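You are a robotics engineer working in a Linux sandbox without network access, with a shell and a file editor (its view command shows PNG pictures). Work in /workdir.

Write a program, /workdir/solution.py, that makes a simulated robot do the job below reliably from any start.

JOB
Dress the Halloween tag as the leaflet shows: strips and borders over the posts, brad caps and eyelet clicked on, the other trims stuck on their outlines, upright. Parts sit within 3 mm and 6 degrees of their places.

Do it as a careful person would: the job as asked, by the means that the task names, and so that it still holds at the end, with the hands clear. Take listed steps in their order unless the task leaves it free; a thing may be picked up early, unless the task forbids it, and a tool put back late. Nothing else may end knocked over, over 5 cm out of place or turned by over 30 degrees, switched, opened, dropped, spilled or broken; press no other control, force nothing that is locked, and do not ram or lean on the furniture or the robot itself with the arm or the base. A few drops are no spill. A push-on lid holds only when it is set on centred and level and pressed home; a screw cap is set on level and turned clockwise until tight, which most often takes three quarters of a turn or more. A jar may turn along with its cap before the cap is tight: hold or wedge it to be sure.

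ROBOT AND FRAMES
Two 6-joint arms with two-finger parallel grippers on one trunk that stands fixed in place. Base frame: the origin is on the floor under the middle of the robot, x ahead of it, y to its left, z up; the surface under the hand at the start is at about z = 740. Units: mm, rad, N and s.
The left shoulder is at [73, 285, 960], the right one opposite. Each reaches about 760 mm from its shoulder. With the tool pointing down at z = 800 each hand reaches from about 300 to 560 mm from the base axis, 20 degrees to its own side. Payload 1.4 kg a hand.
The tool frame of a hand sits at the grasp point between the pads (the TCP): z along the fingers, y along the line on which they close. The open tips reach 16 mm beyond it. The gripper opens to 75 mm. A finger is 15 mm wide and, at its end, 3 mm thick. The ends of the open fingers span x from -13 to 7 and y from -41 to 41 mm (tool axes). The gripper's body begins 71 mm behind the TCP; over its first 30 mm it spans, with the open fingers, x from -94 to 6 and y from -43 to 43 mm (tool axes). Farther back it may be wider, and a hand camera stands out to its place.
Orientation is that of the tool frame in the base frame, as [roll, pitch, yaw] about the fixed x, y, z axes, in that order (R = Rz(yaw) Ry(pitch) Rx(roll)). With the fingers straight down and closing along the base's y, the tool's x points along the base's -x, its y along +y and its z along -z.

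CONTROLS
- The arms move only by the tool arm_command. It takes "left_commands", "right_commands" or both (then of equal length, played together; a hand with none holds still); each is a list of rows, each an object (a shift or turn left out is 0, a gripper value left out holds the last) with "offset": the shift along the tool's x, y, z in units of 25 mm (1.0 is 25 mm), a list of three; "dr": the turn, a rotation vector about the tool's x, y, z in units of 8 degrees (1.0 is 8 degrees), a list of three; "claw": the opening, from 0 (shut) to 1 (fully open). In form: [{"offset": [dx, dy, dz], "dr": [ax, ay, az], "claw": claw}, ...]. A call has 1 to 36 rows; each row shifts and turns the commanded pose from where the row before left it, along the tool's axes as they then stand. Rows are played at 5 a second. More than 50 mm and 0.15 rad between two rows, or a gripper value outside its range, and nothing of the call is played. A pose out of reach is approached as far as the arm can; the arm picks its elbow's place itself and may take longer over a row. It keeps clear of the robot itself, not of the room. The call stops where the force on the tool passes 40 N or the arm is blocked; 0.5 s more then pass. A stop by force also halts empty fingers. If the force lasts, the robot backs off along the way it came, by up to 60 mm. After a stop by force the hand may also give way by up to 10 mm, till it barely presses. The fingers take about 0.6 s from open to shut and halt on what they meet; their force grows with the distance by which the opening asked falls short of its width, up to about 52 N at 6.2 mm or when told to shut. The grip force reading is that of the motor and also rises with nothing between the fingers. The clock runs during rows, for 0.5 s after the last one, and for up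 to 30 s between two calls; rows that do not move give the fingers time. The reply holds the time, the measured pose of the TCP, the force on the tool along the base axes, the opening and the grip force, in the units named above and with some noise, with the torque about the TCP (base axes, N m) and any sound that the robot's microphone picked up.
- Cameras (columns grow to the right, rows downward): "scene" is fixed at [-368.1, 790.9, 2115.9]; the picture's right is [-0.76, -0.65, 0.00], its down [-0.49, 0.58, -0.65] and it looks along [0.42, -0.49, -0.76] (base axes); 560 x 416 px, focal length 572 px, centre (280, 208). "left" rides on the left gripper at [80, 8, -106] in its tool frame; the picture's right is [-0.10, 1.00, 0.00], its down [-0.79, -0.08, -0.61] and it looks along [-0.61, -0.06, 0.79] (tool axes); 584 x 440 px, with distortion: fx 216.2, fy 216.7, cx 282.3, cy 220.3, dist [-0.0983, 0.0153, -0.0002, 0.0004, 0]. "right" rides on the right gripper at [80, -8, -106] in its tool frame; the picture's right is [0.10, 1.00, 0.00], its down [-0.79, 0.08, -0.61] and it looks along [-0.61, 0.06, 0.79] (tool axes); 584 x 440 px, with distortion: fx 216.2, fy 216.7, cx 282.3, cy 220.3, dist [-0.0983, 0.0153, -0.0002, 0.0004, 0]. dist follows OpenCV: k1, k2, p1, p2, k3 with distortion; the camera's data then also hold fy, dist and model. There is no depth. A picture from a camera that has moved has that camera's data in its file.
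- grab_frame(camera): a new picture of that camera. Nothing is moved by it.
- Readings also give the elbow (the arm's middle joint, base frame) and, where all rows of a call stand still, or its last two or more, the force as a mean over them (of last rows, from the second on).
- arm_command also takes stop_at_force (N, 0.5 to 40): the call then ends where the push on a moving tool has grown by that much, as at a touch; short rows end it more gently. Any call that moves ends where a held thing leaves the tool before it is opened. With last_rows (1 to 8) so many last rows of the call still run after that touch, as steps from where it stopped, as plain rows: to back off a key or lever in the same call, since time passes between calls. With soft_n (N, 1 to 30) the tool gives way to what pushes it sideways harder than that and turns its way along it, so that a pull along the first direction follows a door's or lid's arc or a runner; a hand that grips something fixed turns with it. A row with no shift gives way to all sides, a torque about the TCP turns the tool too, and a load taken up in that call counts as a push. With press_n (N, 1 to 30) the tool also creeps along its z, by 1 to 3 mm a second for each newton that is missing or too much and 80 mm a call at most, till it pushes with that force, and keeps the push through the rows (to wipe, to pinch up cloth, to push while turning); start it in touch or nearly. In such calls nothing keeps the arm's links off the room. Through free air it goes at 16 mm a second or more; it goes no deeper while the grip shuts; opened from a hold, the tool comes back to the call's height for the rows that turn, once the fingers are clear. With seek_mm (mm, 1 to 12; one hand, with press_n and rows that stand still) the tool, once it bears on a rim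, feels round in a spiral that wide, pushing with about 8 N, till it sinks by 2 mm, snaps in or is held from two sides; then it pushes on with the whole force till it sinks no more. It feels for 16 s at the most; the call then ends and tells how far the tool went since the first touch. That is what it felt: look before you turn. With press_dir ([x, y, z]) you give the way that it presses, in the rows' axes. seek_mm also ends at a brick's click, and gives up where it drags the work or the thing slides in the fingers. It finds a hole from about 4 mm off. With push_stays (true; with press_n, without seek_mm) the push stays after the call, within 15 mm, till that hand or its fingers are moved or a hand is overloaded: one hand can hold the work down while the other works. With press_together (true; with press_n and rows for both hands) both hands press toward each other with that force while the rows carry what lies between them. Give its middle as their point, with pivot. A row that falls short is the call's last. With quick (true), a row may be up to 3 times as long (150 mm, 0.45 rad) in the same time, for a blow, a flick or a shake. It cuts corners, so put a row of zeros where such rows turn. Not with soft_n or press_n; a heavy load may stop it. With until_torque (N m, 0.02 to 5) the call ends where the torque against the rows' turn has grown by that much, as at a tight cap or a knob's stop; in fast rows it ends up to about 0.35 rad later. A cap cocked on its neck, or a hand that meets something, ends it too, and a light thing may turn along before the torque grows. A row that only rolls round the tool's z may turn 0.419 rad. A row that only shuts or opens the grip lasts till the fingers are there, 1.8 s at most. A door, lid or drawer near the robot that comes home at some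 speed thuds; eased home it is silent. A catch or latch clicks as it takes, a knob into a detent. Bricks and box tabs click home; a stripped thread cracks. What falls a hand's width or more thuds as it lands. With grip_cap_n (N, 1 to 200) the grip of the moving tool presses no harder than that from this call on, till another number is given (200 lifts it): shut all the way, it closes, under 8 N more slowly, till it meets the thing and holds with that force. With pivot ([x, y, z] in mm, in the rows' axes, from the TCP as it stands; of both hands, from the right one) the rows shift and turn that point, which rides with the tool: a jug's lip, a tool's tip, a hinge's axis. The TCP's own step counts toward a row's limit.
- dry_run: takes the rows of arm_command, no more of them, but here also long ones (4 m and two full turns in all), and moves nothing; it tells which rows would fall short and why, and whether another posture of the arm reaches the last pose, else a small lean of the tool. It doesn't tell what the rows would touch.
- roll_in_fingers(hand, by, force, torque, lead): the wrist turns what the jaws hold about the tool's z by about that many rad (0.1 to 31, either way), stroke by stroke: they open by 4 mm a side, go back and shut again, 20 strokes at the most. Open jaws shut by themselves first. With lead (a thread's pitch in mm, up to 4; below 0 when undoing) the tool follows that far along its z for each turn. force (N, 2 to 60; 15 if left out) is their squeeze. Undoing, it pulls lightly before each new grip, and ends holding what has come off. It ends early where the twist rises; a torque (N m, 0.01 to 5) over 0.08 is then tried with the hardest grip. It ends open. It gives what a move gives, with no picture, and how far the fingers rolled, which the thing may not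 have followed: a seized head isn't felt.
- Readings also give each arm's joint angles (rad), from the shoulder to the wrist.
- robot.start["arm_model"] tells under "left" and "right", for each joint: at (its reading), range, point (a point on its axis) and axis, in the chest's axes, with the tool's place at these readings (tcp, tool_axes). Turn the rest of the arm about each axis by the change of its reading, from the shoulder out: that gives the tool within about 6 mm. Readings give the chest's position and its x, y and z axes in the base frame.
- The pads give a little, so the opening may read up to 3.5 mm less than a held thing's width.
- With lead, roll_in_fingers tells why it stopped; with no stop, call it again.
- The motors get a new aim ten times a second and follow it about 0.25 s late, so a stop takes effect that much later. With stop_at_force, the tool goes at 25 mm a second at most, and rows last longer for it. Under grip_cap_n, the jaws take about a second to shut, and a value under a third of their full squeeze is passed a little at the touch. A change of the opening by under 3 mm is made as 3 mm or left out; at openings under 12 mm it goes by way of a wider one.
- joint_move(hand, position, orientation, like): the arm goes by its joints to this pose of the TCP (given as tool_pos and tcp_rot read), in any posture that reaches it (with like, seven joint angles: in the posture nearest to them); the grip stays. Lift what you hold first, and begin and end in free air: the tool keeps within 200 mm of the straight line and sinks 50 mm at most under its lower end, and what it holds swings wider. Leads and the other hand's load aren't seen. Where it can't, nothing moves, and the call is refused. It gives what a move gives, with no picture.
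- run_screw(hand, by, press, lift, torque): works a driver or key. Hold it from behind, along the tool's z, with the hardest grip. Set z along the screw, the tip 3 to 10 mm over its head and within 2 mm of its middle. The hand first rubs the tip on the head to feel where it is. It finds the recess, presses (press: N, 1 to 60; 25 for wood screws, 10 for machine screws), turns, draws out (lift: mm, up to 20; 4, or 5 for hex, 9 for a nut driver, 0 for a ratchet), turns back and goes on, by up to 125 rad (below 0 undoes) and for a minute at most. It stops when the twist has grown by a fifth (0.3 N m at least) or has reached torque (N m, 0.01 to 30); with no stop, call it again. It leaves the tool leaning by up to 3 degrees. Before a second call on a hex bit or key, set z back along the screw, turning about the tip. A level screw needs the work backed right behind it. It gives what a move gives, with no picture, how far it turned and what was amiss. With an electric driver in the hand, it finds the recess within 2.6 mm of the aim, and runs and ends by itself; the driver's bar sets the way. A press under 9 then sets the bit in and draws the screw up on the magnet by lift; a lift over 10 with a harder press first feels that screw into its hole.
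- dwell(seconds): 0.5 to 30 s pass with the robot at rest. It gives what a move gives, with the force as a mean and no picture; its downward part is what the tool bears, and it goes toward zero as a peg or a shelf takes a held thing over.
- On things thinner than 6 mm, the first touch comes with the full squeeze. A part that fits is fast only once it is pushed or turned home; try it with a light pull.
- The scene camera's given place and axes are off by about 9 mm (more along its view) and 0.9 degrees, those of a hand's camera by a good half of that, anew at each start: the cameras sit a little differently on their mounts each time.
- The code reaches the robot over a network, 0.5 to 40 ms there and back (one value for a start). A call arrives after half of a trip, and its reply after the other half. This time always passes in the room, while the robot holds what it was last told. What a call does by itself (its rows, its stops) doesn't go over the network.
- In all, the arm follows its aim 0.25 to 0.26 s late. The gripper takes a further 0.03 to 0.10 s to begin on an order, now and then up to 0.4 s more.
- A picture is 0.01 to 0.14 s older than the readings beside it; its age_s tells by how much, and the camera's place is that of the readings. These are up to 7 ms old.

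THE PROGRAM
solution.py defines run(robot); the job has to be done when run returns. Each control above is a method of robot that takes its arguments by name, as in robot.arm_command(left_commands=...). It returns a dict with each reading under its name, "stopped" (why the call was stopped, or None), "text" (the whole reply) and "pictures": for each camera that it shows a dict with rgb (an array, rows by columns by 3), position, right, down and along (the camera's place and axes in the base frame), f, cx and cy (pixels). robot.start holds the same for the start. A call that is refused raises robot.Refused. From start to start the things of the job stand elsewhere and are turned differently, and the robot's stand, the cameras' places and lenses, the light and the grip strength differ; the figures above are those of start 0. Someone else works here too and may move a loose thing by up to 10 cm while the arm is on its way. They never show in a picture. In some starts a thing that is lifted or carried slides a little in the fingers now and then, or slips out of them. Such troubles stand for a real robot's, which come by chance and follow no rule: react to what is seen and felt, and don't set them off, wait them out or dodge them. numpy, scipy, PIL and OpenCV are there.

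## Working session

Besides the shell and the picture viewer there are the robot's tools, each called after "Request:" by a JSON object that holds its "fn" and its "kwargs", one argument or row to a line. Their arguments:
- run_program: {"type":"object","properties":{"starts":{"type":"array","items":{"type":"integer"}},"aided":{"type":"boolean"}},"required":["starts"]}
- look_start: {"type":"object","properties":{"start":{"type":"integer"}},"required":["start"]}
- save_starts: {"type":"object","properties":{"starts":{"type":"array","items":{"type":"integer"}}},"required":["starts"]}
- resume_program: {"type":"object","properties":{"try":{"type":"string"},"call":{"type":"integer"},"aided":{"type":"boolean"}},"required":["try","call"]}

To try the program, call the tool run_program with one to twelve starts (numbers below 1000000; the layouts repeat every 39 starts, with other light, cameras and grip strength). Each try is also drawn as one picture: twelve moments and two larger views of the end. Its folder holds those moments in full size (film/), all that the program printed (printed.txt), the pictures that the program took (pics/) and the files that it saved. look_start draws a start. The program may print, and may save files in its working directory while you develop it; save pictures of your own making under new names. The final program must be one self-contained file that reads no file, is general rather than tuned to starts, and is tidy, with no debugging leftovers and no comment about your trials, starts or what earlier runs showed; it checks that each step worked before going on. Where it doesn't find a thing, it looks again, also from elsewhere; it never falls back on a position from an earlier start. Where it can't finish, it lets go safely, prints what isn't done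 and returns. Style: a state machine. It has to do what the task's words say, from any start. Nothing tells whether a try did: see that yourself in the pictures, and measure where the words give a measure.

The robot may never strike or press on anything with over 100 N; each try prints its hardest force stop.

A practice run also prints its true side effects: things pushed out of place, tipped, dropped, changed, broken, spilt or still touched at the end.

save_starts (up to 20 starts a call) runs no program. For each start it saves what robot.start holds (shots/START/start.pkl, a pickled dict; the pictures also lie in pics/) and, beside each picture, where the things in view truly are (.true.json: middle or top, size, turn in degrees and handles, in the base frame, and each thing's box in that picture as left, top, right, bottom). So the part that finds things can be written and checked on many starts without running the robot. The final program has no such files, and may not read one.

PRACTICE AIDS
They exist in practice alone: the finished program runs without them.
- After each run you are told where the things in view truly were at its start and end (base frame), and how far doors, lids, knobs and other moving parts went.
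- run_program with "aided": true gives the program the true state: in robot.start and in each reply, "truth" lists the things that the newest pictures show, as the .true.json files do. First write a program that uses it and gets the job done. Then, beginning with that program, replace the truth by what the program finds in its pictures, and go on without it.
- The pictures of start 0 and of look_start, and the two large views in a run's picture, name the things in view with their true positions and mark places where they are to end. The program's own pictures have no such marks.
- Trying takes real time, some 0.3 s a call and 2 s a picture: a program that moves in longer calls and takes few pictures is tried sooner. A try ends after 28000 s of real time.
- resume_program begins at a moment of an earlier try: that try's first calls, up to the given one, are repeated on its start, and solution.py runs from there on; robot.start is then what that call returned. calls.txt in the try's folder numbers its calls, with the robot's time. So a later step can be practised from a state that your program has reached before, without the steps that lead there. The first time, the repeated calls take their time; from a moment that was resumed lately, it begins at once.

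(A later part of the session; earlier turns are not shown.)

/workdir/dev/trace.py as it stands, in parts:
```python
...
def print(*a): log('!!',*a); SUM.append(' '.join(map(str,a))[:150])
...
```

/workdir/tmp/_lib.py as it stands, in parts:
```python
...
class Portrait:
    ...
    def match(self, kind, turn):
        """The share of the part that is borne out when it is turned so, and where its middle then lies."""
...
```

Request:
{"fn": "run_program", "kwargs": {
  "starts": [1,2,3,5,8,9,10,13,21,22,30,37],
  "aided": true
}}

```text
start 1: the program ran to its end; ended at 526 s after 401 calls; force stops 0; side effects: none; picture: runs/037_start1/film.png
truly, at the start (base frame, mm): glitter strip middle [490.0, 90.0, 757.0], turned -90.0 degrees; glitter strip middle [490.0, -120.0, 757.0], turned -90.0 degrees; pumpkin border middle [590.0, 215.0, 757.0], turned -90.0 degrees; bone border middle [525.0, 215.0, 757.0], turned -90.0 degrees; cat picture middle [450.0, 215.0, 759.0], turned -90.0 degrees; poison label middle [585.0, -205.0, 760.0], turned -90.0 degrees; venom label middle [585.0, -285.0, 760.0], turned -90.0 degrees; paper rosette middle [461.0, -214.0, 755.0], turned -107.0 degrees; paper rosette middle [510.0, -245.0, 763.0], turned -90.0 degrees; paper rosette middle [469.0, -293.0, 755.0], turned -46.0 degrees; chipboard bat middle [366.0, 215.0, 760.0], turned -90.0 degrees; brad cap middle [398.0, -302.0, 754.0], turned -24.0 degrees; brad cap middle [403.0, -247.0, 754.0], turned -5.0 degrees; brad cap middle [352.0, -143.0, 754.0], turned -141.0 degrees; brad cap middle [287.0, -314.0, 746.0], turned -93.0 degrees; tufted eyelet middle [339.0, -43.0, 757.0], turned -45.0 degrees
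truly, at the end (base frame, mm): glitter strip middle [478.0, 35.0, 754.0], turned -90.0 degrees; glitter strip middle [478.0, -66.0, 754.0], turned -90.0 degrees; pumpkin border middle [391.0, -16.0, 757.0], turned -90.0 degrees; bone border middle [566.0, -16.0, 757.0], turned -90.0 degrees; cat picture middle [521.0, -15.0, 756.0], turned -90.0 degrees; poison label middle [469.0, 5.0, 756.0], turned -90.0 degrees; venom label middle [585.0, -285.0, 760.0], turned -90.0 degrees; paper rosette middle [461.0, -214.0, 755.0], turned -107.0 degrees; paper rosette middle [510.0, -245.0, 763.0], turned -90.0 degrees; paper rosette middle [469.0, -293.0, 755.0], turned -46.0 degrees; chipboard bat middle [540.0, -26.0, 762.0], turned -90.0 degrees; brad cap middle [390.0, 34.0, 765.0], turned 65.0 degrees; brad cap middle [566.0, -65.0, 765.0], turned 10.0 degrees; brad cap middle [566.0, 35.0, 765.0], turned -105.0 degrees; brad cap middle [390.0, -66.0, 765.0], turned -63.0 degrees; tufted eyelet middle [340.0, -41.0, 757.0], turned 38.0 degrees
TIMEOUT
The bat is not right; taking it again.
No bat is in reach; looking again. x2
DEV skip bat
calls 401 sim 526 real 2789 cpu 28 tries [1, 1, 1, 1, 1, 1, 1, 1, 1, 1, 0, 0, 0, 0, 0]

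start 2: the program ran to its end; ended at 980 s after 732 calls; force stops 1, the hardest at 40 N; side effects: none; picture: runs/037_start2/film.png
truly, at the start (base frame, mm): glitter strip middle [490.0, 190.0, 757.0], turned -90.0 degrees; glitter strip middle [490.0, -20.0, 757.0], turned -90.0 degrees; pumpkin border middle [590.0, 315.0, 757.0], turned -90.0 degrees; bone border middle [525.0, 315.0, 757.0], turned -90.0 degrees; cat picture middle [450.0, 315.0, 759.0], turned -90.0 degrees; poison label middle [585.0, -105.0, 760.0], turned -90.0 degrees; venom label middle [585.0, -185.0, 760.0], turned -90.0 degrees; paper rosette middle [452.0, -98.0, 755.0], turned 87.0 degrees; paper rosette middle [516.0, -198.0, 763.0], turned -167.0 degrees; paper rosette middle [464.0, -166.0, 755.0], turned 69.0 degrees; chipboard bat middle [366.0, 315.0, 760.0], turned -90.0 degrees; brad cap middle [282.0, 155.0, 746.0], turned -19.0 degrees; brad cap middle [389.0, -58.0, 754.0], turned -45.0 degrees; brad cap middle [291.0, 67.0, 746.0], turned 45.0 degrees; brad cap middle [645.0, -286.0, 746.0], turned -41.0 degrees; tufted eyelet middle [460.0, -282.0, 749.0], turned -87.0 degrees
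truly, at the end (base frame, mm): glitter strip middle [478.0, 135.0, 754.0], turned -90.0 degrees; glitter strip middle [479.0, 35.0, 754.0], turned -90.0 degrees; pumpkin border middle [391.0, 85.0, 757.0], turned -90.0 degrees; bone border middle [566.0, 86.0, 757.0], turned -90.0 degrees; cat picture middle [514.0, 87.0, 755.0], turned -87.0 degrees; poison label middle [470.0, 105.0, 756.0], turned -90.0 degrees; venom label middle [469.0, 63.0, 757.0], turned -90.0 degrees; paper rosette middle [433.0, 117.0, 760.0], turned 148.0 degrees; paper rosette middle [516.0, -198.0, 763.0], turned -167.0 degrees; paper rosette middle [464.0, -166.0, 755.0], turned 69.0 degrees; chipboard bat middle [540.0, 75.0, 761.0], turned -87.0 degrees; brad cap middle [390.0, 135.0, 765.0], turned -18.0 degrees; brad cap middle [566.0, 135.0, 765.0], turned 3.0 degrees; brad cap middle [389.0, 187.0, 756.0], turned 120.0 degrees; brad cap middle [391.0, 35.0, 765.0], turned 4.0 degrees; tufted eyelet middle [460.0, -282.0, 749.0], turned -87.0 degrees
TIMEOUT
Setback in carry: stopped in row 12 (left hand): the held thing left the tool; the commanded pose is now the measured one
Setback in click: the brad cap does not click
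Setback in click: stopped in row 8 (left hand): the force on the tool passed its limit at 40 N (the readings are from after the stop); the commanded p
DEV skip brad cap
Setback in lay: stopped in row 6 (left hand): the held thing left the tool; the commanded pose is now the measured one
No cat picture is in reach; looking again. x2
DEV skip cat picture
The bat is not right; taking it again.
Setback in grip: the fingers have not closed on the orange rosette
calls 732 sim 980 real 2820 cpu 47 tries [1, 1, 1, 1, 2, 1, 1, 2, 1, 1, 3, 0, 0, 0]

start 3: the program ran to its end; ended at 891 s after 654 calls; force stops 0; side effects: none; picture: runs/037_start3/film.png
truly, at the start (base frame, mm): glitter strip middle [540.0, 240.0, 757.0], turned -90.0 degrees; glitter strip middle [540.0, 30.0, 757.0], turned -90.0 degrees; pumpkin border middle [640.0, 365.0, 757.0], turned -90.0 degrees; bone border middle [575.0, 365.0, 757.0], turned -90.0 degrees; cat picture middle [500.0, 365.0, 759.0], turned -90.0 degrees; poison label middle [635.0, -55.0, 760.0], turned -90.0 degrees; venom label middle [635.0, -135.0, 760.0], turned -90.0 degrees; paper rosette middle [520.0, -65.0, 755.0], turned -158.0 degrees; paper rosette middle [579.0, -96.0, 757.0], turned 47.0 degrees; paper rosette middle [517.0, -144.0, 755.0], turned 57.0 degrees; chipboard bat middle [416.0, 365.0, 760.0], turned -90.0 degrees; brad cap middle [501.0, -259.0, 746.0], turned 69.0 degrees; brad cap middle [372.0, -86.0, 754.0], turned -112.0 degrees; brad cap middle [420.0, -292.0, 746.0], turned -156.0 degrees; brad cap middle [345.0, -172.0, 746.0], turned -175.0 degrees; tufted eyelet middle [370.0, 32.0, 757.0], turned -3.0 degrees
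truly, at the end (base frame, mm): glitter strip middle [528.0, 185.0, 754.0], turned -90.0 degrees; glitter strip middle [529.0, 85.0, 754.0], turned -90.0 degrees; pumpkin border middle [650.0, 365.0, 757.0], turned -91.0 degrees; bone border middle [617.0, 136.0, 757.0], turned -90.0 degrees; cat picture middle [576.0, 134.0, 755.0], turned -90.0 degrees; poison label middle [519.0, 155.0, 757.0], turned -90.0 degrees; venom label middle [522.0, 113.0, 756.0], turned -90.0 degrees; paper rosette middle [520.0, -65.0, 755.0], turned -158.0 degrees; paper rosette middle [579.0, -96.0, 757.0], turned 47.0 degrees; paper rosette middle [517.0, -144.0, 755.0], turned 57.0 degrees; chipboard bat middle [588.0, 126.0, 761.0], turned -90.0 degrees; brad cap middle [616.0, 85.0, 765.0], turned 116.0 degrees; brad cap middle [616.0, 185.0, 765.0], turned -67.0 degrees; brad cap middle [440.0, 85.0, 765.0], turned -113.0 degrees; brad cap middle [440.0, 185.0, 765.0], turned -176.0 degrees; tufted eyelet middle [370.0, 34.0, 757.0], turned 80.0 degrees
TIMEOUT
No pumpkin border is in reach; looking again.
Setback in grip: stopped in row 3 (left hand): the held thing left the tool; the commanded pose is now the measured one
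DEV skip pumpkin border
Setback in click: stopped in row 10 (right hand): the arm was blocked (hand on something outside); the commanded pose is now the measured one
The cat picture is not right; taking it again.
No cat picture is in reach; looking again. x2
DEV skip cat picture
The venom label is not right; taking it again.
calls 654 sim 891 real 2735 cpu 53 tries [1, 1, 1, 1, 2, 1, 1, 1, 2, 3, 0, 0, 0, 0]

start 5: the program ran to its end; ended at 806 s after 610 calls; force stops 0; side effects: none; picture: runs/037_start5/film.png
truly, at the start (base frame, mm): glitter strip middle [490.0, 190.0, 757.0], turned -90.0 degrees; glitter strip middle [490.0, -20.0, 757.0], turned -90.0 degrees; pumpkin border middle [590.0, 315.0, 757.0], turned -90.0 degrees; bone border middle [525.0, 315.0, 757.0], turned -90.0 degrees; cat picture middle [450.0, 315.0, 759.0], turned -90.0 degrees; poison label middle [585.0, -105.0, 760.0], turned -90.0 degrees; venom label middle [585.0, -185.0, 760.0], turned -90.0 degrees; paper rosette middle [510.0, -85.0, 763.0], turned -90.0 degrees; paper rosette middle [510.0, -145.0, 763.0], turned -90.0 degrees; paper rosette middle [462.0, -211.0, 755.0], turned 135.0 degrees; chipboard bat middle [366.0, 315.0, 760.0], turned -90.0 degrees; brad cap middle [393.0, -278.0, 746.0], turned 72.0 degrees; brad cap middle [361.0, 169.0, 754.0], turned -82.0 degrees; brad cap middle [323.0, -64.0, 754.0], turned -21.0 degrees; brad cap middle [289.0, -112.0, 746.0], turned -100.0 degrees; tufted eyelet middle [378.0, -85.0, 757.0], turned -112.0 degrees
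truly, at the end (base frame, mm): glitter strip middle [477.0, 136.0, 754.0], turned -90.0 degrees; glitter strip middle [477.0, 35.0, 754.0], turned -90.0 degrees; pumpkin border middle [390.0, 85.0, 757.0], turned -90.0 degrees; bone border middle [565.0, 86.0, 757.0], turned -90.0 degrees; cat picture middle [521.0, 85.0, 756.0], turned -90.0 degrees; poison label middle [469.0, 107.0, 756.0], turned -90.0 degrees; venom label middle [470.0, 66.0, 756.0], turned -89.0 degrees; paper rosette middle [430.0, 112.0, 760.0], turned -75.0 degrees; paper rosette middle [431.0, 87.0, 760.0], turned -30.0 degrees; paper rosette middle [462.0, -211.0, 755.0], turned 135.0 degrees; chipboard bat middle [537.0, 73.0, 762.0], turned -90.0 degrees; brad cap middle [390.0, 35.0, 765.0], turned -167.0 degrees; brad cap middle [565.0, 135.0, 765.0], turned -67.0 degrees; brad cap middle [566.0, 35.0, 765.0], turned 9.0 degrees; brad cap middle [389.0, 135.0, 765.0], turned -135.0 degrees; tufted eyelet middle [328.0, -108.0, 757.0], turned 163.0 degrees
TIMEOUT
calls 610 sim 806 real 2814 cpu 29 tries [1, 1, 1, 1, 1, 1, 1, 1, 1, 1, 2, 2, 1, 1, 0, 0]

start 8: the program ran to its end; ended at 710 s after 560 calls; force stops 0; side effects: tg orange is still touched; picture: runs/037_start8/film.png
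truly, at the start (base frame, mm): glitter strip middle [490.0, 140.0, 757.0], turned -90.0 degrees; glitter strip middle [490.0, -70.0, 757.0], turned -90.0 degrees; pumpkin border middle [590.0, 265.0, 757.0], turned -90.0 degrees; bone border middle [525.0, 265.0, 757.0], turned -90.0 degrees; cat picture middle [450.0, 265.0, 759.0], turned -90.0 degrees; poison label middle [585.0, -155.0, 760.0], turned -90.0 degrees; venom label middle [585.0, -235.0, 760.0], turned -90.0 degrees; paper rosette middle [528.0, -116.0, 755.0], turned -139.0 degrees; paper rosette middle [510.0, -195.0, 763.0], turned -90.0 degrees; paper rosette middle [460.0, -251.0, 755.0], turned 63.0 degrees; chipboard bat middle [366.0, 265.0, 760.0], turned -90.0 degrees; brad cap middle [468.0, -358.0, 746.0], turned -86.0 degrees; brad cap middle [313.0, -105.0, 754.0], turned 164.0 degrees; brad cap middle [286.0, -199.0, 746.0], turned 112.0 degrees; brad cap middle [510.0, -322.0, 746.0], turned 75.0 degrees; tufted eyelet middle [383.0, -245.0, 757.0], turned -180.0 degrees
truly, at the end (base frame, mm): glitter strip middle [477.0, 85.0, 754.0], turned -90.0 degrees; glitter strip middle [477.0, -15.0, 754.0], turned -90.0 degrees; pumpkin border middle [390.0, 34.0, 757.0], turned -90.0 degrees; bone border middle [565.0, 35.0, 757.0], turned -90.0 degrees; cat picture middle [521.0, 35.0, 756.0], turned -90.0 degrees; poison label middle [468.0, 54.0, 757.0], turned -90.0 degrees; venom label middle [471.0, 10.0, 756.0], turned -89.0 degrees; paper rosette middle [432.0, 61.0, 763.0], turned -109.0 degrees; paper rosette middle [510.0, -195.0, 763.0], turned -90.0 degrees; paper rosette middle [460.0, -251.0, 755.0], turned 63.0 degrees; chipboard bat middle [537.0, 25.0, 762.0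], turned -90.0 degrees; brad cap middle [389.0, -16.0, 765.0], turned -26.0 degrees; brad cap middle [565.0, 85.0, 765.0], turned -151.0 degrees; brad cap middle [389.0, 84.0, 765.0], turned -129.0 degrees; brad cap middle [565.0, -15.0, 765.0], turned 105.0 degrees; tufted eyelet middle [383.0, -243.0, 757.0], turned 97.0 degrees
TIMEOUT
Setback in wake: the right hand cannot make out the tag
Setback in carry: the strip sits badly in the fingers
calls 560 sim 710 real 2723 cpu 33 tries [2, 1, 1, 1, 1, 1, 1, 1, 1, 1, 1, 1, 1, 0, 0, 0]

start 9: the program ran to its end; ended at 651 s after 451 calls; force stops 0; side effects: none; picture: runs/037_start9/film.png
truly, at the start (base frame, mm): glitter strip middle [540.0, 90.0, 757.0], turned -90.0 degrees; glitter strip middle [540.0, -120.0, 757.0], turned -90.0 degrees; pumpkin border middle [640.0, 215.0, 757.0], turned -90.0 degrees; bone border middle [575.0, 215.0, 757.0], turned -90.0 degrees; cat picture middle [500.0, 215.0, 759.0], turned -90.0 degrees; poison label middle [635.0, -205.0, 760.0], turned -90.0 degrees; venom label middle [635.0, -285.0, 760.0], turned -90.0 degrees; paper rosette middle [513.0, -145.0, 755.0], turned 108.0 degrees; paper rosette middle [503.0, -274.0, 755.0], turned -174.0 degrees; paper rosette middle [560.0, -305.0, 763.0], turned -90.0 degrees; chipboard bat middle [416.0, 215.0, 760.0], turned -90.0 degrees; brad cap middle [428.0, -155.0, 754.0], turned -143.0 degrees; brad cap middle [330.0, 96.0, 746.0], turned 16.0 degrees; brad cap middle [337.0, -209.0, 746.0], turned 75.0 degrees; brad cap middle [365.0, -391.0, 746.0], turned 88.0 degrees; tufted eyelet middle [376.0, -18.0, 757.0], turned -90.0 degrees
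truly, at the end (base frame, mm): glitter strip middle [528.0, 35.0, 754.0], turned -90.0 degrees; glitter strip middle [527.0, -65.0, 754.0], turned -90.0 degrees; pumpkin border middle [640.0, 215.0, 757.0], turned -90.0 degrees; bone border middle [590.0, 214.0, 753.0], turned -90.0 degrees; cat picture middle [572.0, -17.0, 756.0], turned -91.0 degrees; poison label middle [635.0, -205.0, 760.0], turned -90.0 degrees; venom label middle [635.0, -285.0, 760.0], turned -90.0 degrees; paper rosette middle [513.0, -145.0, 755.0], turned 108.0 degrees; paper rosette middle [503.0, -274.0, 755.0], turned -174.0 degrees; paper rosette middle [560.0, -305.0, 763.0], turned -90.0 degrees; chipboard bat middle [588.0, -31.0, 761.0], turned -95.0 degrees; brad cap middle [616.0, 35.0, 765.0], turned -129.0 degrees; brad cap middle [440.0, 35.0, 765.0], turned -59.0 degrees; brad cap middle [616.0, -65.0, 765.0], turned 93.0 degrees; brad cap middle [440.0, -65.0, 765.0], turned 138.0 degrees; tufted eyelet middle [378.0, -18.0, 757.0], turned -7.0 degrees
TIMEOUT
Setback in grip: stopped in row 3 (left hand): the held thing left the tool; the commanded pose is now the measured one
No bone border is in reach; looking again. x2
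DEV skip bone border
No pumpkin border is in reach; looking again. x2
DEV skip pumpkin border
The brad cap is not where it was.
The bat is not right; taking it again.
calls 451 sim 651 real 2768 cpu 68 tries [1, 1, 2, 1, 1, 1, 2, 2, 1, 0, 0, 0, 0, 0]

start 10: the program ran to its end; ended at 894 s after 686 calls; force stops 0; side effects: tg tag is still touched; tg picture is still touched; picture: runs/037_start10/film.png
truly, at the start (base frame, mm): glitter strip middle [440.0, 40.0, 757.0], turned -90.0 degrees; glitter strip middle [440.0, -170.0, 757.0], turned -90.0 degrees; pumpkin border middle [540.0, 165.0, 757.0], turned -90.0 degrees; bone border middle [475.0, 165.0, 757.0], turned -90.0 degrees; cat picture middle [400.0, 165.0, 759.0], turned -90.0 degrees; poison label middle [535.0, -255.0, 760.0], turned -90.0 degrees; venom label middle [535.0, -335.0, 760.0], turned -90.0 degrees; paper rosette middle [444.0, -253.0, 757.0], turned -48.0 degrees; paper rosette middle [476.0, -336.0, 757.0], turned 136.0 degrees; paper rosette middle [400.0, -335.0, 755.0], turned 35.0 degrees; chipboard bat middle [316.0, 165.0, 760.0], turned -90.0 degrees; brad cap middle [537.0, -436.0, 746.0], turned 115.0 degrees; brad cap middle [235.0, -279.0, 746.0], turned 6.0 degrees; brad cap middle [344.0, -320.0, 754.0], turned -131.0 degrees; brad cap middle [249.0, -17.0, 746.0], turned 27.0 degrees; tufted eyelet middle [351.0, -251.0, 757.0], turned -13.0 degrees
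truly, at the end (base frame, mm): glitter strip middle [428.0, -15.0, 754.0], turned -90.0 degrees; glitter strip middle [428.0, -115.0, 754.0], turned -90.0 degrees; pumpkin border middle [341.0, -65.0, 757.0], turned -90.0 degrees; bone border middle [516.0, -65.0, 757.0], turned -90.0 degrees; cat picture middle [472.0, -62.0, 755.0], turned -90.0 degrees; poison label middle [421.0, -43.0, 756.0], turned -90.0 degrees; venom label middle [535.0, -335.0, 760.0], turned -90.0 degrees; paper rosette middle [444.0, -253.0, 757.0], turned -48.0 degrees; paper rosette middle [475.0, -336.0, 755.0], turned 135.0 degrees; paper rosette middle [400.0, -335.0, 755.0], turned 35.0 degrees; chipboard bat middle [489.0, -74.0, 761.0], turned -90.0 degrees; brad cap middle [340.0, -115.0, 765.0], turned -95.0 degrees; brad cap middle [340.0, -15.0, 765.0], turned -165.0 degrees; brad cap middle [516.0, -115.0, 765.0], turned -11.0 degrees; brad cap middle [516.0, -15.0, 765.0], turned 174.0 degrees; jumbo tag middle [440.0, -65.0, 756.0], turned -90.0 degrees
TIMEOUT
Setback in seat: the brad cap does not go over its posts
The cat picture is not right; taking it again.
No cat picture is in reach; looking again. x2
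DEV skip cat picture
The poison label is not right; taking it again.
calls 686 sim 894 real 2796 cpu 45 tries [1, 1, 1, 1, 1, 1, 7, 1, 1, 2, 0, 0, 0, 0, 0]

start 13: the program ran to its end; ended at 739 s after 580 calls; force stops 0; side effects: none; picture: runs/037_start13/film.png
truly, at the start (base frame, mm): glitter strip middle [490.0, 190.0, 757.0], turned -90.0 degrees; glitter strip middle [490.0, -20.0, 757.0], turned -90.0 degrees; pumpkin border middle [590.0, 315.0, 757.0], turned -90.0 degrees; bone border middle [525.0, 315.0, 757.0], turned -90.0 degrees; cat picture middle [450.0, 315.0, 759.0], turned -90.0 degrees; poison label middle [585.0, -105.0, 760.0], turned -90.0 degrees; venom label middle [585.0, -185.0, 760.0], turned -90.0 degrees; paper rosette middle [492.0, -143.0, 758.0], turned -73.0 degrees; paper rosette middle [453.0, -176.0, 755.0], turned 68.0 degrees; paper rosette middle [510.0, -205.0, 763.0], turned -90.0 degrees; chipboard bat middle [366.0, 315.0, 760.0], turned -90.0 degrees; brad cap middle [319.0, 99.0, 754.0], turned 70.0 degrees; brad cap middle [422.0, -315.0, 746.0], turned 58.0 degrees; brad cap middle [327.0, -285.0, 746.0], turned 101.0 degrees; brad cap middle [323.0, -97.0, 754.0], turned 92.0 degrees; tufted eyelet middle [287.0, -186.0, 749.0], turned -138.0 degrees
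truly, at the end (base frame, mm): glitter strip middle [478.0, 135.0, 754.0], turned -90.0 degrees; glitter strip middle [478.0, 34.0, 754.0], turned -90.0 degrees; pumpkin border middle [390.0, 84.0, 757.0], turned -90.0 degrees; bone border middle [567.0, 85.0, 757.0], turned -90.0 degrees; cat picture middle [524.0, 82.0, 756.0], turned -90.0 degrees; poison label middle [471.0, 108.0, 756.0], turned -90.0 degrees; venom label middle [585.0, -185.0, 760.0], turned -90.0 degrees; paper rosette middle [491.0, -143.0, 758.0], turned -73.0 degrees; paper rosette middle [453.0, -176.0, 755.0], turned 68.0 degrees; paper rosette middle [510.0, -205.0, 763.0], turned -90.0 degrees; chipboard bat middle [539.0, 76.0, 761.0], turned -86.0 degrees; brad cap middle [566.0, 135.0, 765.0], turned 97.0 degrees; brad cap middle [390.0, 35.0, 765.0], turned 49.0 degrees; brad cap middle [390.0, 135.0, 765.0], turned 152.0 degrees; brad cap middle [566.0, 35.0, 765.0], turned 124.0 degrees; tufted eyelet middle [287.0, -186.0, 749.0], turned -138.0 degrees
TIMEOUT
The brad cap is not where it was.
The cat picture is not right; taking it again.
No cat picture is in reach; looking again. x2
DEV skip cat picture
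The bat is not right; taking it again.
The poison label is not right; taking it again.
calls 580 sim 739 real 2917 cpu 33 tries [1, 1, 1, 1, 2, 1, 1, 1, 2, 2, 0, 0, 0, 0, 0]

start 21: the program ran to its end; ended at 778 s after 575 calls; force stops 0; side effects: tg eyelet is still touched; picture: runs/037_start21/film.png
truly, at the start (base frame, mm): glitter strip middle [440.0, 40.0, 757.0], turned -90.0 degrees; glitter strip middle [440.0, -170.0, 757.0], turned -90.0 degrees; pumpkin border middle [540.0, 165.0, 757.0], turned -90.0 degrees; bone border middle [475.0, 165.0, 757.0], turned -90.0 degrees; cat picture middle [400.0, 165.0, 759.0], turned -90.0 degrees; poison label middle [535.0, -255.0, 760.0], turned -90.0 degrees; venom label middle [535.0, -335.0, 760.0], turned -90.0 degrees; paper rosette middle [423.0, -251.0, 755.0], turned 113.0 degrees; paper rosette middle [471.0, -321.0, 755.0], turned 154.0 degrees; paper rosette middle [407.0, -365.0, 755.0], turned -76.0 degrees; chipboard bat middle [316.0, 165.0, 760.0], turned -90.0 degrees; brad cap middle [339.0, -479.0, 746.0], turned 111.0 degrees; brad cap middle [270.0, -455.0, 746.0], turned 27.0 degrees; brad cap middle [300.0, -214.0, 754.0], turned 114.0 degrees; brad cap middle [559.0, -449.0, 746.0], turned 163.0 degrees; tufted eyelet middle [580.0, -345.0, 757.0], turned 8.0 degrees
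truly, at the end (base frame, mm): glitter strip middle [427.0, -15.0, 754.0], turned -90.0 degrees; glitter strip middle [428.0, -115.0, 754.0], turned -90.0 degrees; pumpkin border middle [340.0, -65.0, 757.0], turned -90.0 degrees; bone border middle [516.0, -64.0, 757.0], turned -90.0 degrees; cat picture middle [472.0, -65.0, 755.0], turned -89.0 degrees; poison label middle [419.0, -45.0, 757.0], turned -90.0 degrees; venom label middle [419.0, -85.0, 756.0], turned -90.0 degrees; paper rosette middle [380.0, -37.0, 760.0], turned 144.0 degrees; paper rosette middle [380.0, -64.0, 760.0], turned -70.0 degrees; paper rosette middle [380.0, -94.0, 760.0], turned 15.0 degrees; chipboard bat middle [488.0, -77.0, 761.0], turned -89.0 degrees; brad cap middle [340.0, -115.0, 765.0], turned 171.0 degrees; brad cap middle [339.0, -15.0, 765.0], turned 102.0 degrees; brad cap middle [515.0, -15.0, 765.0], turned 92.0 degrees; brad cap middle [516.0, -115.0, 765.0], turned -152.0 degrees; tufted eyelet middle [545.0, -63.0, 768.0], turned -134.0 degrees
TIMEOUT
Setback in approach: the right hand has no way there x2
The brad cap is not where it was.
calls 575 sim 778 real 2701 cpu 32 tries [1, 1, 1, 1, 4, 1, 1, 1, 1, 1, 1, 1, 1, 1, 1, 2]

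start 22: the program ran to its end; ended at 804 s after 613 calls; force stops 0; side effects: tg eyelet is still touched; picture: runs/037_start22/film.png
truly, at the start (base frame, mm): glitter strip middle [440.0, 90.0, 757.0], turned -90.0 degrees; glitter strip middle [440.0, -120.0, 757.0], turned -90.0 degrees; pumpkin border middle [540.0, 215.0, 757.0], turned -90.0 degrees; bone border middle [475.0, 215.0, 757.0], turned -90.0 degrees; cat picture middle [400.0, 215.0, 759.0], turned -90.0 degrees; poison label middle [535.0, -205.0, 760.0], turned -90.0 degrees; venom label middle [535.0, -285.0, 760.0], turned -90.0 degrees; paper rosette middle [459.0, -148.0, 755.0], turned -172.0 degrees; paper rosette middle [460.0, -245.0, 763.0], turned -90.0 degrees; paper rosette middle [460.0, -305.0, 763.0], turned -90.0 degrees; chipboard bat middle [316.0, 215.0, 760.0], turned -90.0 degrees; brad cap middle [359.0, -375.0, 746.0], turned -33.0 degrees; brad cap middle [383.0, -203.0, 754.0], turned -59.0 degrees; brad cap middle [251.0, -267.0, 749.0], turned 45.0 degrees; brad cap middle [296.0, -11.0, 754.0], turned 48.0 degrees; tufted eyelet middle [538.0, -379.0, 749.0], turned -87.0 degrees
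truly, at the end (base frame, mm): glitter strip middle [428.0, 35.0, 754.0], turned -89.0 degrees; glitter strip middle [428.0, -65.0, 754.0], turned -89.0 degrees; pumpkin border middle [340.0, -15.0, 757.0], turned -89.0 degrees; bone border middle [516.0, -14.0, 757.0], turned -89.0 degrees; cat picture middle [471.0, -15.0, 756.0], turned -90.0 degrees; poison label middle [418.0, 4.0, 757.0], turned -89.0 degrees; venom label middle [421.0, -34.0, 756.0], turned -90.0 degrees; paper rosette middle [381.0, 13.0, 760.0], turned -143.0 degrees; paper rosette middle [381.0, -15.0, 760.0], turned -15.0 degrees; paper rosette middle [381.0, -43.0, 760.0], turned -15.0 degrees; chipboard bat middle [490.0, -25.0, 762.0], turned -90.0 degrees; brad cap middle [340.0, 35.0, 765.0], turned 27.0 degrees; brad cap middle [516.0, -64.0, 765.0], turned 63.0 degrees; brad cap middle [251.0, -267.0, 749.0], turned 44.0 degrees; brad cap middle [515.0, 36.0, 765.0], turned 108.0 degrees; tufted eyelet middle [548.0, -12.0, 770.0], turned -120.0 degrees
TIMEOUT
No brad cap is in reach; looking again. x2
DEV skip brad cap
calls 613 sim 804 real 2701 cpu 39 tries [1, 1, 1, 1, 1, 1, 2, 1, 1, 1, 1, 1, 1, 1, 2]

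start 30: the program ran to its end; ended at 719 s after 544 calls; force stops 0; side effects: none; picture: runs/037_start30/film.png
truly, at the start (base frame, mm): glitter strip middle [490.0, 140.0, 757.0], turned -90.0 degrees; glitter strip middle [490.0, -70.0, 757.0], turned -90.0 degrees; pumpkin border middle [590.0, 265.0, 757.0], turned -90.0 degrees; bone border middle [525.0, 265.0, 757.0], turned -90.0 degrees; cat picture middle [450.0, 265.0, 759.0], turned -90.0 degrees; poison label middle [585.0, -155.0, 760.0], turned -90.0 degrees; venom label middle [585.0, -235.0, 760.0], turned -90.0 degrees; paper rosette middle [462.0, -129.0, 755.0], turned 125.0 degrees; paper rosette middle [451.0, -202.0, 755.0], turned 50.0 degrees; paper rosette middle [487.0, -252.0, 755.0], turned -171.0 degrees; chipboard bat middle [366.0, 265.0, 760.0], turned -90.0 degrees; brad cap middle [410.0, -174.0, 754.0], turned -22.0 degrees; brad cap middle [549.0, -247.0, 754.0], turned 73.0 degrees; brad cap middle [336.0, 105.0, 754.0], turned -126.0 degrees; brad cap middle [301.0, -223.0, 746.0], turned -72.0 degrees; tufted eyelet middle [302.0, -289.0, 754.0], turned 149.0 degrees
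truly, at the end (base frame, mm): glitter strip middle [477.0, 86.0, 754.0], turned -90.0 degrees; glitter strip middle [478.0, -15.0, 754.0], turned -90.0 degrees; pumpkin border middle [390.0, 35.0, 757.0], turned -90.0 degrees; bone border middle [566.0, 35.0, 757.0], turned -90.0 degrees; cat picture middle [521.0, 35.0, 755.0], turned -90.0 degrees; poison label middle [468.0, 56.0, 756.0], turned -90.0 degrees; venom label middle [468.0, 14.0, 756.0], turned -90.0 degrees; paper rosette middle [429.0, 62.0, 760.0], turned 140.0 degrees; paper rosette middle [451.0, -202.0, 755.0], turned 50.0 degrees; paper rosette middle [487.0, -252.0, 755.0], turned -171.0 degrees; chipboard bat middle [537.0, 26.0, 761.0], turned -88.0 degrees; brad cap middle [566.0, -14.0, 765.0], turned 5.0 degrees; brad cap middle [390.0, -15.0, 765.0], turned 103.0 degrees; brad cap middle [565.0, 86.0, 765.0], turned -111.0 degrees; brad cap middle [389.0, 85.0, 765.0], turned 78.0 degrees; tufted eyelet middle [301.0, -289.0, 754.0], turned 149.0 degrees
TIMEOUT
The bat is not right; taking it again.
calls 544 sim 719 real 2760 cpu 27 tries [1, 1, 1, 1, 1, 1, 1, 1, 1, 2, 1, 1, 1, 0, 0, 0]

start 37: the program ran to its end; ended at 741 s after 548 calls; force stops 0; side effects: none; picture: runs/037_start37/film.png
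truly, at the start (base frame, mm): glitter strip middle [490.0, 90.0, 757.0], turned -90.0 degrees; glitter strip middle [490.0, -120.0, 757.0], turned -90.0 degrees; pumpkin border middle [590.0, 215.0, 757.0], turned -90.0 degrees; bone border middle [525.0, 215.0, 757.0], turned -90.0 degrees; cat picture middle [450.0, 215.0, 759.0], turned -90.0 degrees; poison label middle [585.0, -205.0, 760.0], turned -90.0 degrees; venom label middle [585.0, -285.0, 760.0], turned -90.0 degrees; paper rosette middle [451.0, -212.0, 755.0], turned -91.0 degrees; paper rosette middle [529.0, -251.0, 758.0], turned 143.0 degrees; paper rosette middle [510.0, -305.0, 763.0], turned -90.0 degrees; chipboard bat middle [366.0, 215.0, 760.0], turned -90.0 degrees; brad cap middle [282.0, -26.0, 746.0], turned -88.0 degrees; brad cap middle [416.0, -426.0, 746.0], turned -12.0 degrees; brad cap middle [280.0, -78.0, 746.0], turned 5.0 degrees; brad cap middle [701.0, -326.0, 746.0], turned -19.0 degrees; tufted eyelet middle [438.0, -170.0, 757.0], turned 130.0 degrees
truly, at the end (base frame, mm): glitter strip middle [478.0, 36.0, 754.0], turned -90.0 degrees; glitter strip middle [478.0, -65.0, 754.0], turned -90.0 degrees; pumpkin border middle [390.0, -15.0, 757.0], turned -90.0 degrees; bone border middle [566.0, -15.0, 757.0], turned -90.0 degrees; cat picture middle [525.0, -15.0, 755.0], turned -90.0 degrees; poison label middle [472.0, 6.0, 756.0], turned -90.0 degrees; venom label middle [468.0, -38.0, 756.0], turned -90.0 degrees; paper rosette middle [451.0, -212.0, 755.0], turned -91.0 degrees; chipboard bat middle [533.0, -17.0, 761.0], turned -84.0 degrees; brad cap middle [566.0, 36.0, 765.0], turned -55.0 degrees; brad cap middle [390.0, 36.0, 765.0], turned -26.0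 degrees; brad cap middle [566.0, -64.0, 765.0], turned -25.0 degrees; brad cap middle [390.0, -64.0, 765.0], turned 13.0 degrees; tufted eyelet middle [440.0, -169.0, 757.0], turned 47.0 degrees; jumbo tag middle [490.0, -14.0, 756.0], turned -90.0 degrees; tag project board middle [475.0, -15.0, 748.0], turned -90.0 degrees
TIMEOUT
The brad cap is not where it was.
The venom label is not right; taking it again.
calls 548 sim 741 real 2880 cpu 31 tries [1, 1, 1, 1, 1, 1, 1, 2, 1, 1, 2, 3, 0, 0, 0, 0]
```

```bash
cd /workdir && cat > tools/t2.py <<'E'
import re,sys,glob
for f in sorted(glob.glob('/workdir/runs/%s*/trace.txt'%sys.argv[1])):
    L=open(f).read().splitlines(); S=[(i,re.match(r'\[(\d+) t(\d+) r(\d+) c(\d+)\] (\w+) ?(.*)',l)) for i,l in enumerate(L)]; S=[(i,m) for i,m in S if m]
    print('==',f.split('/')[-2]); line=''; on=False
    for (i,a),(j,b) in zip(S,S[1:]+[(len(L),None)]):
        if a[5]=='APPROACH':
            if line: print(line)
            on=on or a[6].startswith(sys.argv[2] if len(sys.argv)>2 else 'cat'); line=('  %s r%s: '%(a[6][:6],a[3])) if on else ''
        if on and b and a[5] not in('CHOOSE',):
            dt=int(b[2])-int(a[2]); dr=int(b[3])-int(a[3]); line+='%s %d%s '%(a[5][:3].lower(),dt,'/%d*'%dr if dr>4*dt+8 else '')
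            for l in L[i:j]:
                m=re.match(r'\s+fault .* ([\d.]+|None) (TRUE-est (\[.*\]))?',l)
                if m: line+='f=%s '%m[1]
    print(line)
E
python tools/t2.py 037
```

```text
== 037_start1
  cat pi r563: app 10 gri 13 car 6 lay 17 rel 5/86* che 4/83* f=0.88 f=0.74 pre 13/154* 
  bat le r955: app 7 gri 11 car 6 lay 9 rel 6/99* che 5/132* f=1.3 f=0.3 
  bat ri r1233: app 10/203* 
  poison r1683: app 8/174* gri 10/268* car 5/189* lay 7/269* 
== 037_start10
  cat pi r1042: app 10 gri 11 car 6 lay 17 rel 5 che 10 f=0.5 f=0.6 
  bat ri r1138: app 8 gri 10 car 6 lay 10 rel 6/161* che 0 f=0.4 pre 7/127* 
  poison r1486: app 3 gri 15 car 5 lay 23 rel 6/185* che 4/152* f=0. f=0.94 
  poison r1899: app 4/197* gri 13/506* car 3 lay 26 
== 037_start13
  cat pi r761: app 11 gri 12 car 5 lay 34 rel 5 che 6 f=0.99 f=0.96 
  bat le r896: app 6 gri 10 car 7 lay 10 rel 5 che 3 f=0.7 f=0.9 
  bat le r962: app 3 gri 13 car 4 lay 14 rel 5/128* che 0 f=0.4 pre 8/124* 
  poison r1273: app 12 gri 14 car 5 lay 12 rel 6/153* che 11/324* f=0.98 
  poison r1810: app 4/153* gri 13/400* car 3 lay 30 rel 5/219* 
== 037_start2
  cat pi r980: app 10 gri 10 car 5 lay 1 rec 3 sea 8 
  bat le r1041: app 6 gri 11 car 5 lay 35 rel 6 che 2 f=1.6 
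  bat le r1153: app 4 gri 12/65* car 3 lay 17 rel 6 che 0 f=0.6 pre 7 
  poison r1286: app 11 gri 18 car 5 lay 17 rel 5 che 11 f=0. pre 17 
  venom  r1402: app 5 gri 14 car 4 lay 18 rel 6/230* che 0 f=0.4 pre 6/144* 
  orange r1845: app 5 gri 7 rec 3 
  orange r1861: app 5 
  orange r1867: app 4 gri 10 car 5 lay 10 rel 5/270* 
== 037_start21
  cat pi r534: app 5 gri 15 car 4 lay 17 rel 5/76* che 0 f=0.1 pre 8/88* 
  bat ri r765: app 4 gri 14 car 6 lay 13 rel 5/106* che 0 f=0.5 pre 8/86* 
  poison r1015: app 3 gri 13 car 5 lay 7 rel 5/110* che 0 f=0.11 pre 8/80* 
  venom  r1251: app 4 gri 11 car 5 lay 10 rel 5/107* che 0 f=0.22 pre 8/105* 
  orange r1512: app 5 gri 12 car 5 lay 8 rel 6/136* che 0 f=144 pre 7/94* 
  purple r1794: app 6 gri 12 car 9 lay 10 rel 5/136* che 0 f=0.46 pre 7/124* 
  green  r2108: app 6 gri 9 car 7 lay 12 rel 6/224* che 0 f=15 pre 7/178* 
  eyelet r2584: app 5 gri 14 car 9 car 3 lay 4 rel 6 
  eyelet r2647: app 3 gri 15 car 10 
== 037_start22
  cat pi r568: app 10 gri 10 car 6 lay 16 rel 5/85* che 0 f=0.47 pre 9/95* 
  bat le r820: app 6 gri 9 car 5 lay 23 rel 5/103* che 0 f=0.1 pre 8/85* 
  poison r1089: app 12 gri 10 car 5 lay 10 rel 5/111* che 0 f=0.66 pre 8/90* 
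  venom  r1346: app 5 gri 14 car 5 lay 12 rel 6 che 0 f=0.2 pre 7 
  orange r1425: app 5 gri 13 car 4 lay 11 rel 6/149* che 0 f=0.45 pre 6/74* 
  purple r1706: app 4 gri 10 car 6 lay 12 rel 6/146* che 0 f=0.49 pre 7/101* 
  green  r2008: app 5 gri 9 car 7 lay 10 rel 5/235* che 0 f=0.13 pre 8/195* 
  eyelet r2510: app 5 gri 14 car 8 lay 4 rel 6 
  eyelet r2574: app 2 gri 16 car 8 
== 037_start3
  cat pi r832: app 11 gri 10 car 5 lay 17 rel 5 che 6 f=0.3 f=0.3 
  bat le r935: app 6 gri 15 car 5 lay 40 rel 6/143* che 0/13* f=0.7 pre 7/94* 
  poison r1281: app 11 gri 16 car 5 lay 4 rel 6 
  poison r1331: app 10 gri 15 car 7 lay 7 rel 5/177* che 0 f=0.6 pre 8/109* 
  venom  r1674: app 13 gri 14 car 6 car 3 lay 4 rel 6 
  venom  r1735: app 10 gri 14 car 6 lay 17 rel 5/188* che 5/262* f=0.89 f=0.9 
  venom  r2250: app 4/290* 
== 037_start30
  cat pi r673: app 10 gri 11 car 6 lay 10 rel 6 che 0 f=0.2 pre 8 
  bat le r746: app 7 gri 9 car 5 lay 8 rel 6 che 3 f=0.3 f=1.12 
  bat le r803: app 3 gri 14 car 3 lay 10 rel 5/122* che 0 f=0.7 pre 7/64* 
  poison r1040: app 12 gri 17 car 4 lay 11 rel 6/139* che 11/316* f=0.2 pre 18/392* 
  venom  r1946: app 4 gri 12 car 5 lay 15 rel 5/214* che 0/9* f=0.45 pre 8/197* 
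  orange r2427: app 4 gri 10 car 5 lay 10 rel 6/200* che 0 f=140 
== 037_start37
  cat pi r695: app 11 gri 12 car 6 lay 17 rel 5/103* che 4/90* f=0.78 f=0.81 pre 13/140* 
  bat le r1089: app 7 gri 10 car 7 lay 8 rel 6/127* che 3/63* f=0.5 pre 10/146* 
  poison r1474: app 10 gri 12 car 5 lay 4 rel 6 
  poison r1524: app 12 gri 13 car 5 lay 11 rel 5/131* che 5/141* f=0.4 f=0.2 pre 11/252* 
  venom  r2108: app 13 gri 15 car 6 lay 3 rel 6 
  venom  r2187: app 6 gri 8 car 6 lay 14 rel 6/223* che 4/206* f=0.85 f=0. 
  venom  r2694: 
== 037_start5
  cat pi r612: app 14 gri 12 car 5 lay 27 rel 6/91* che 0 f=0.9 pre 7/81* 
  bat le r870: app 6 gri 9 car 5 lay 31 rel 6/107* che 0/9* f=0.7 pre 7/71* 
  poison r1141: app 12 gri 15 car 5 lay 4 rel 6 
  poison r1192: app 10 gri 11 car 6 lay 11 rel 6/126* che 0 f=0.6 pre 7/99* 
  venom  r1473: app 11 gri 12 car 5 lay 4 rel 5 
  venom  r1522: app 11 gri 11 car 6 lay 24 rel 5/169* che 0 f=0.4 pre 8/127* 
  orange r1904: app 10 gri 12 car 5 lay 11 rel 6/232* che 0/9* f=0.4 pre 7/178* 
  purple r2375: app 3 gri 13 car 6 lay 21/236* 
== 037_start8
  cat pi r746: app 10 gri 14 car 5 lay 12 rel 6 che 0 f=0.35 pre 8 
  bat le r826: app 7 gri 11 car 5 lay 12 rel 5/122* che 3/70* f=0.31 pre 10/165* 
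  poison r1232: app 12 gri 10 car 5 lay 13 rel 6 che 0 f=0.55 pre 7 
  venom  r1304: app 4 gri 10 car 5 lay 13 rel 6/143* che 3/120* f=0.85 f=0.77 pre 11/216* 
  orange r1834: app 6/131* gri 9/477* car 5/191* 
== 037_start9
  cat pi r623: app 11 gri 17 car 5 lay 4 rel 5 
  cat pi r674: app 11 gri 15 car 6 lay 27 rel 5/114* che 6/138* f=0.62 pre 13/194* 
  bat le r1210: app 11 gri 15 car 6 lay 12 rel 5/121* che 10/292* f=0.2 
  bat ri r1686: app 3/91* gri 15/305* car 3 lay 8 rel 5/200* che 3/123* f=0.55 pre 10/221* 
  poison r2658: 
```

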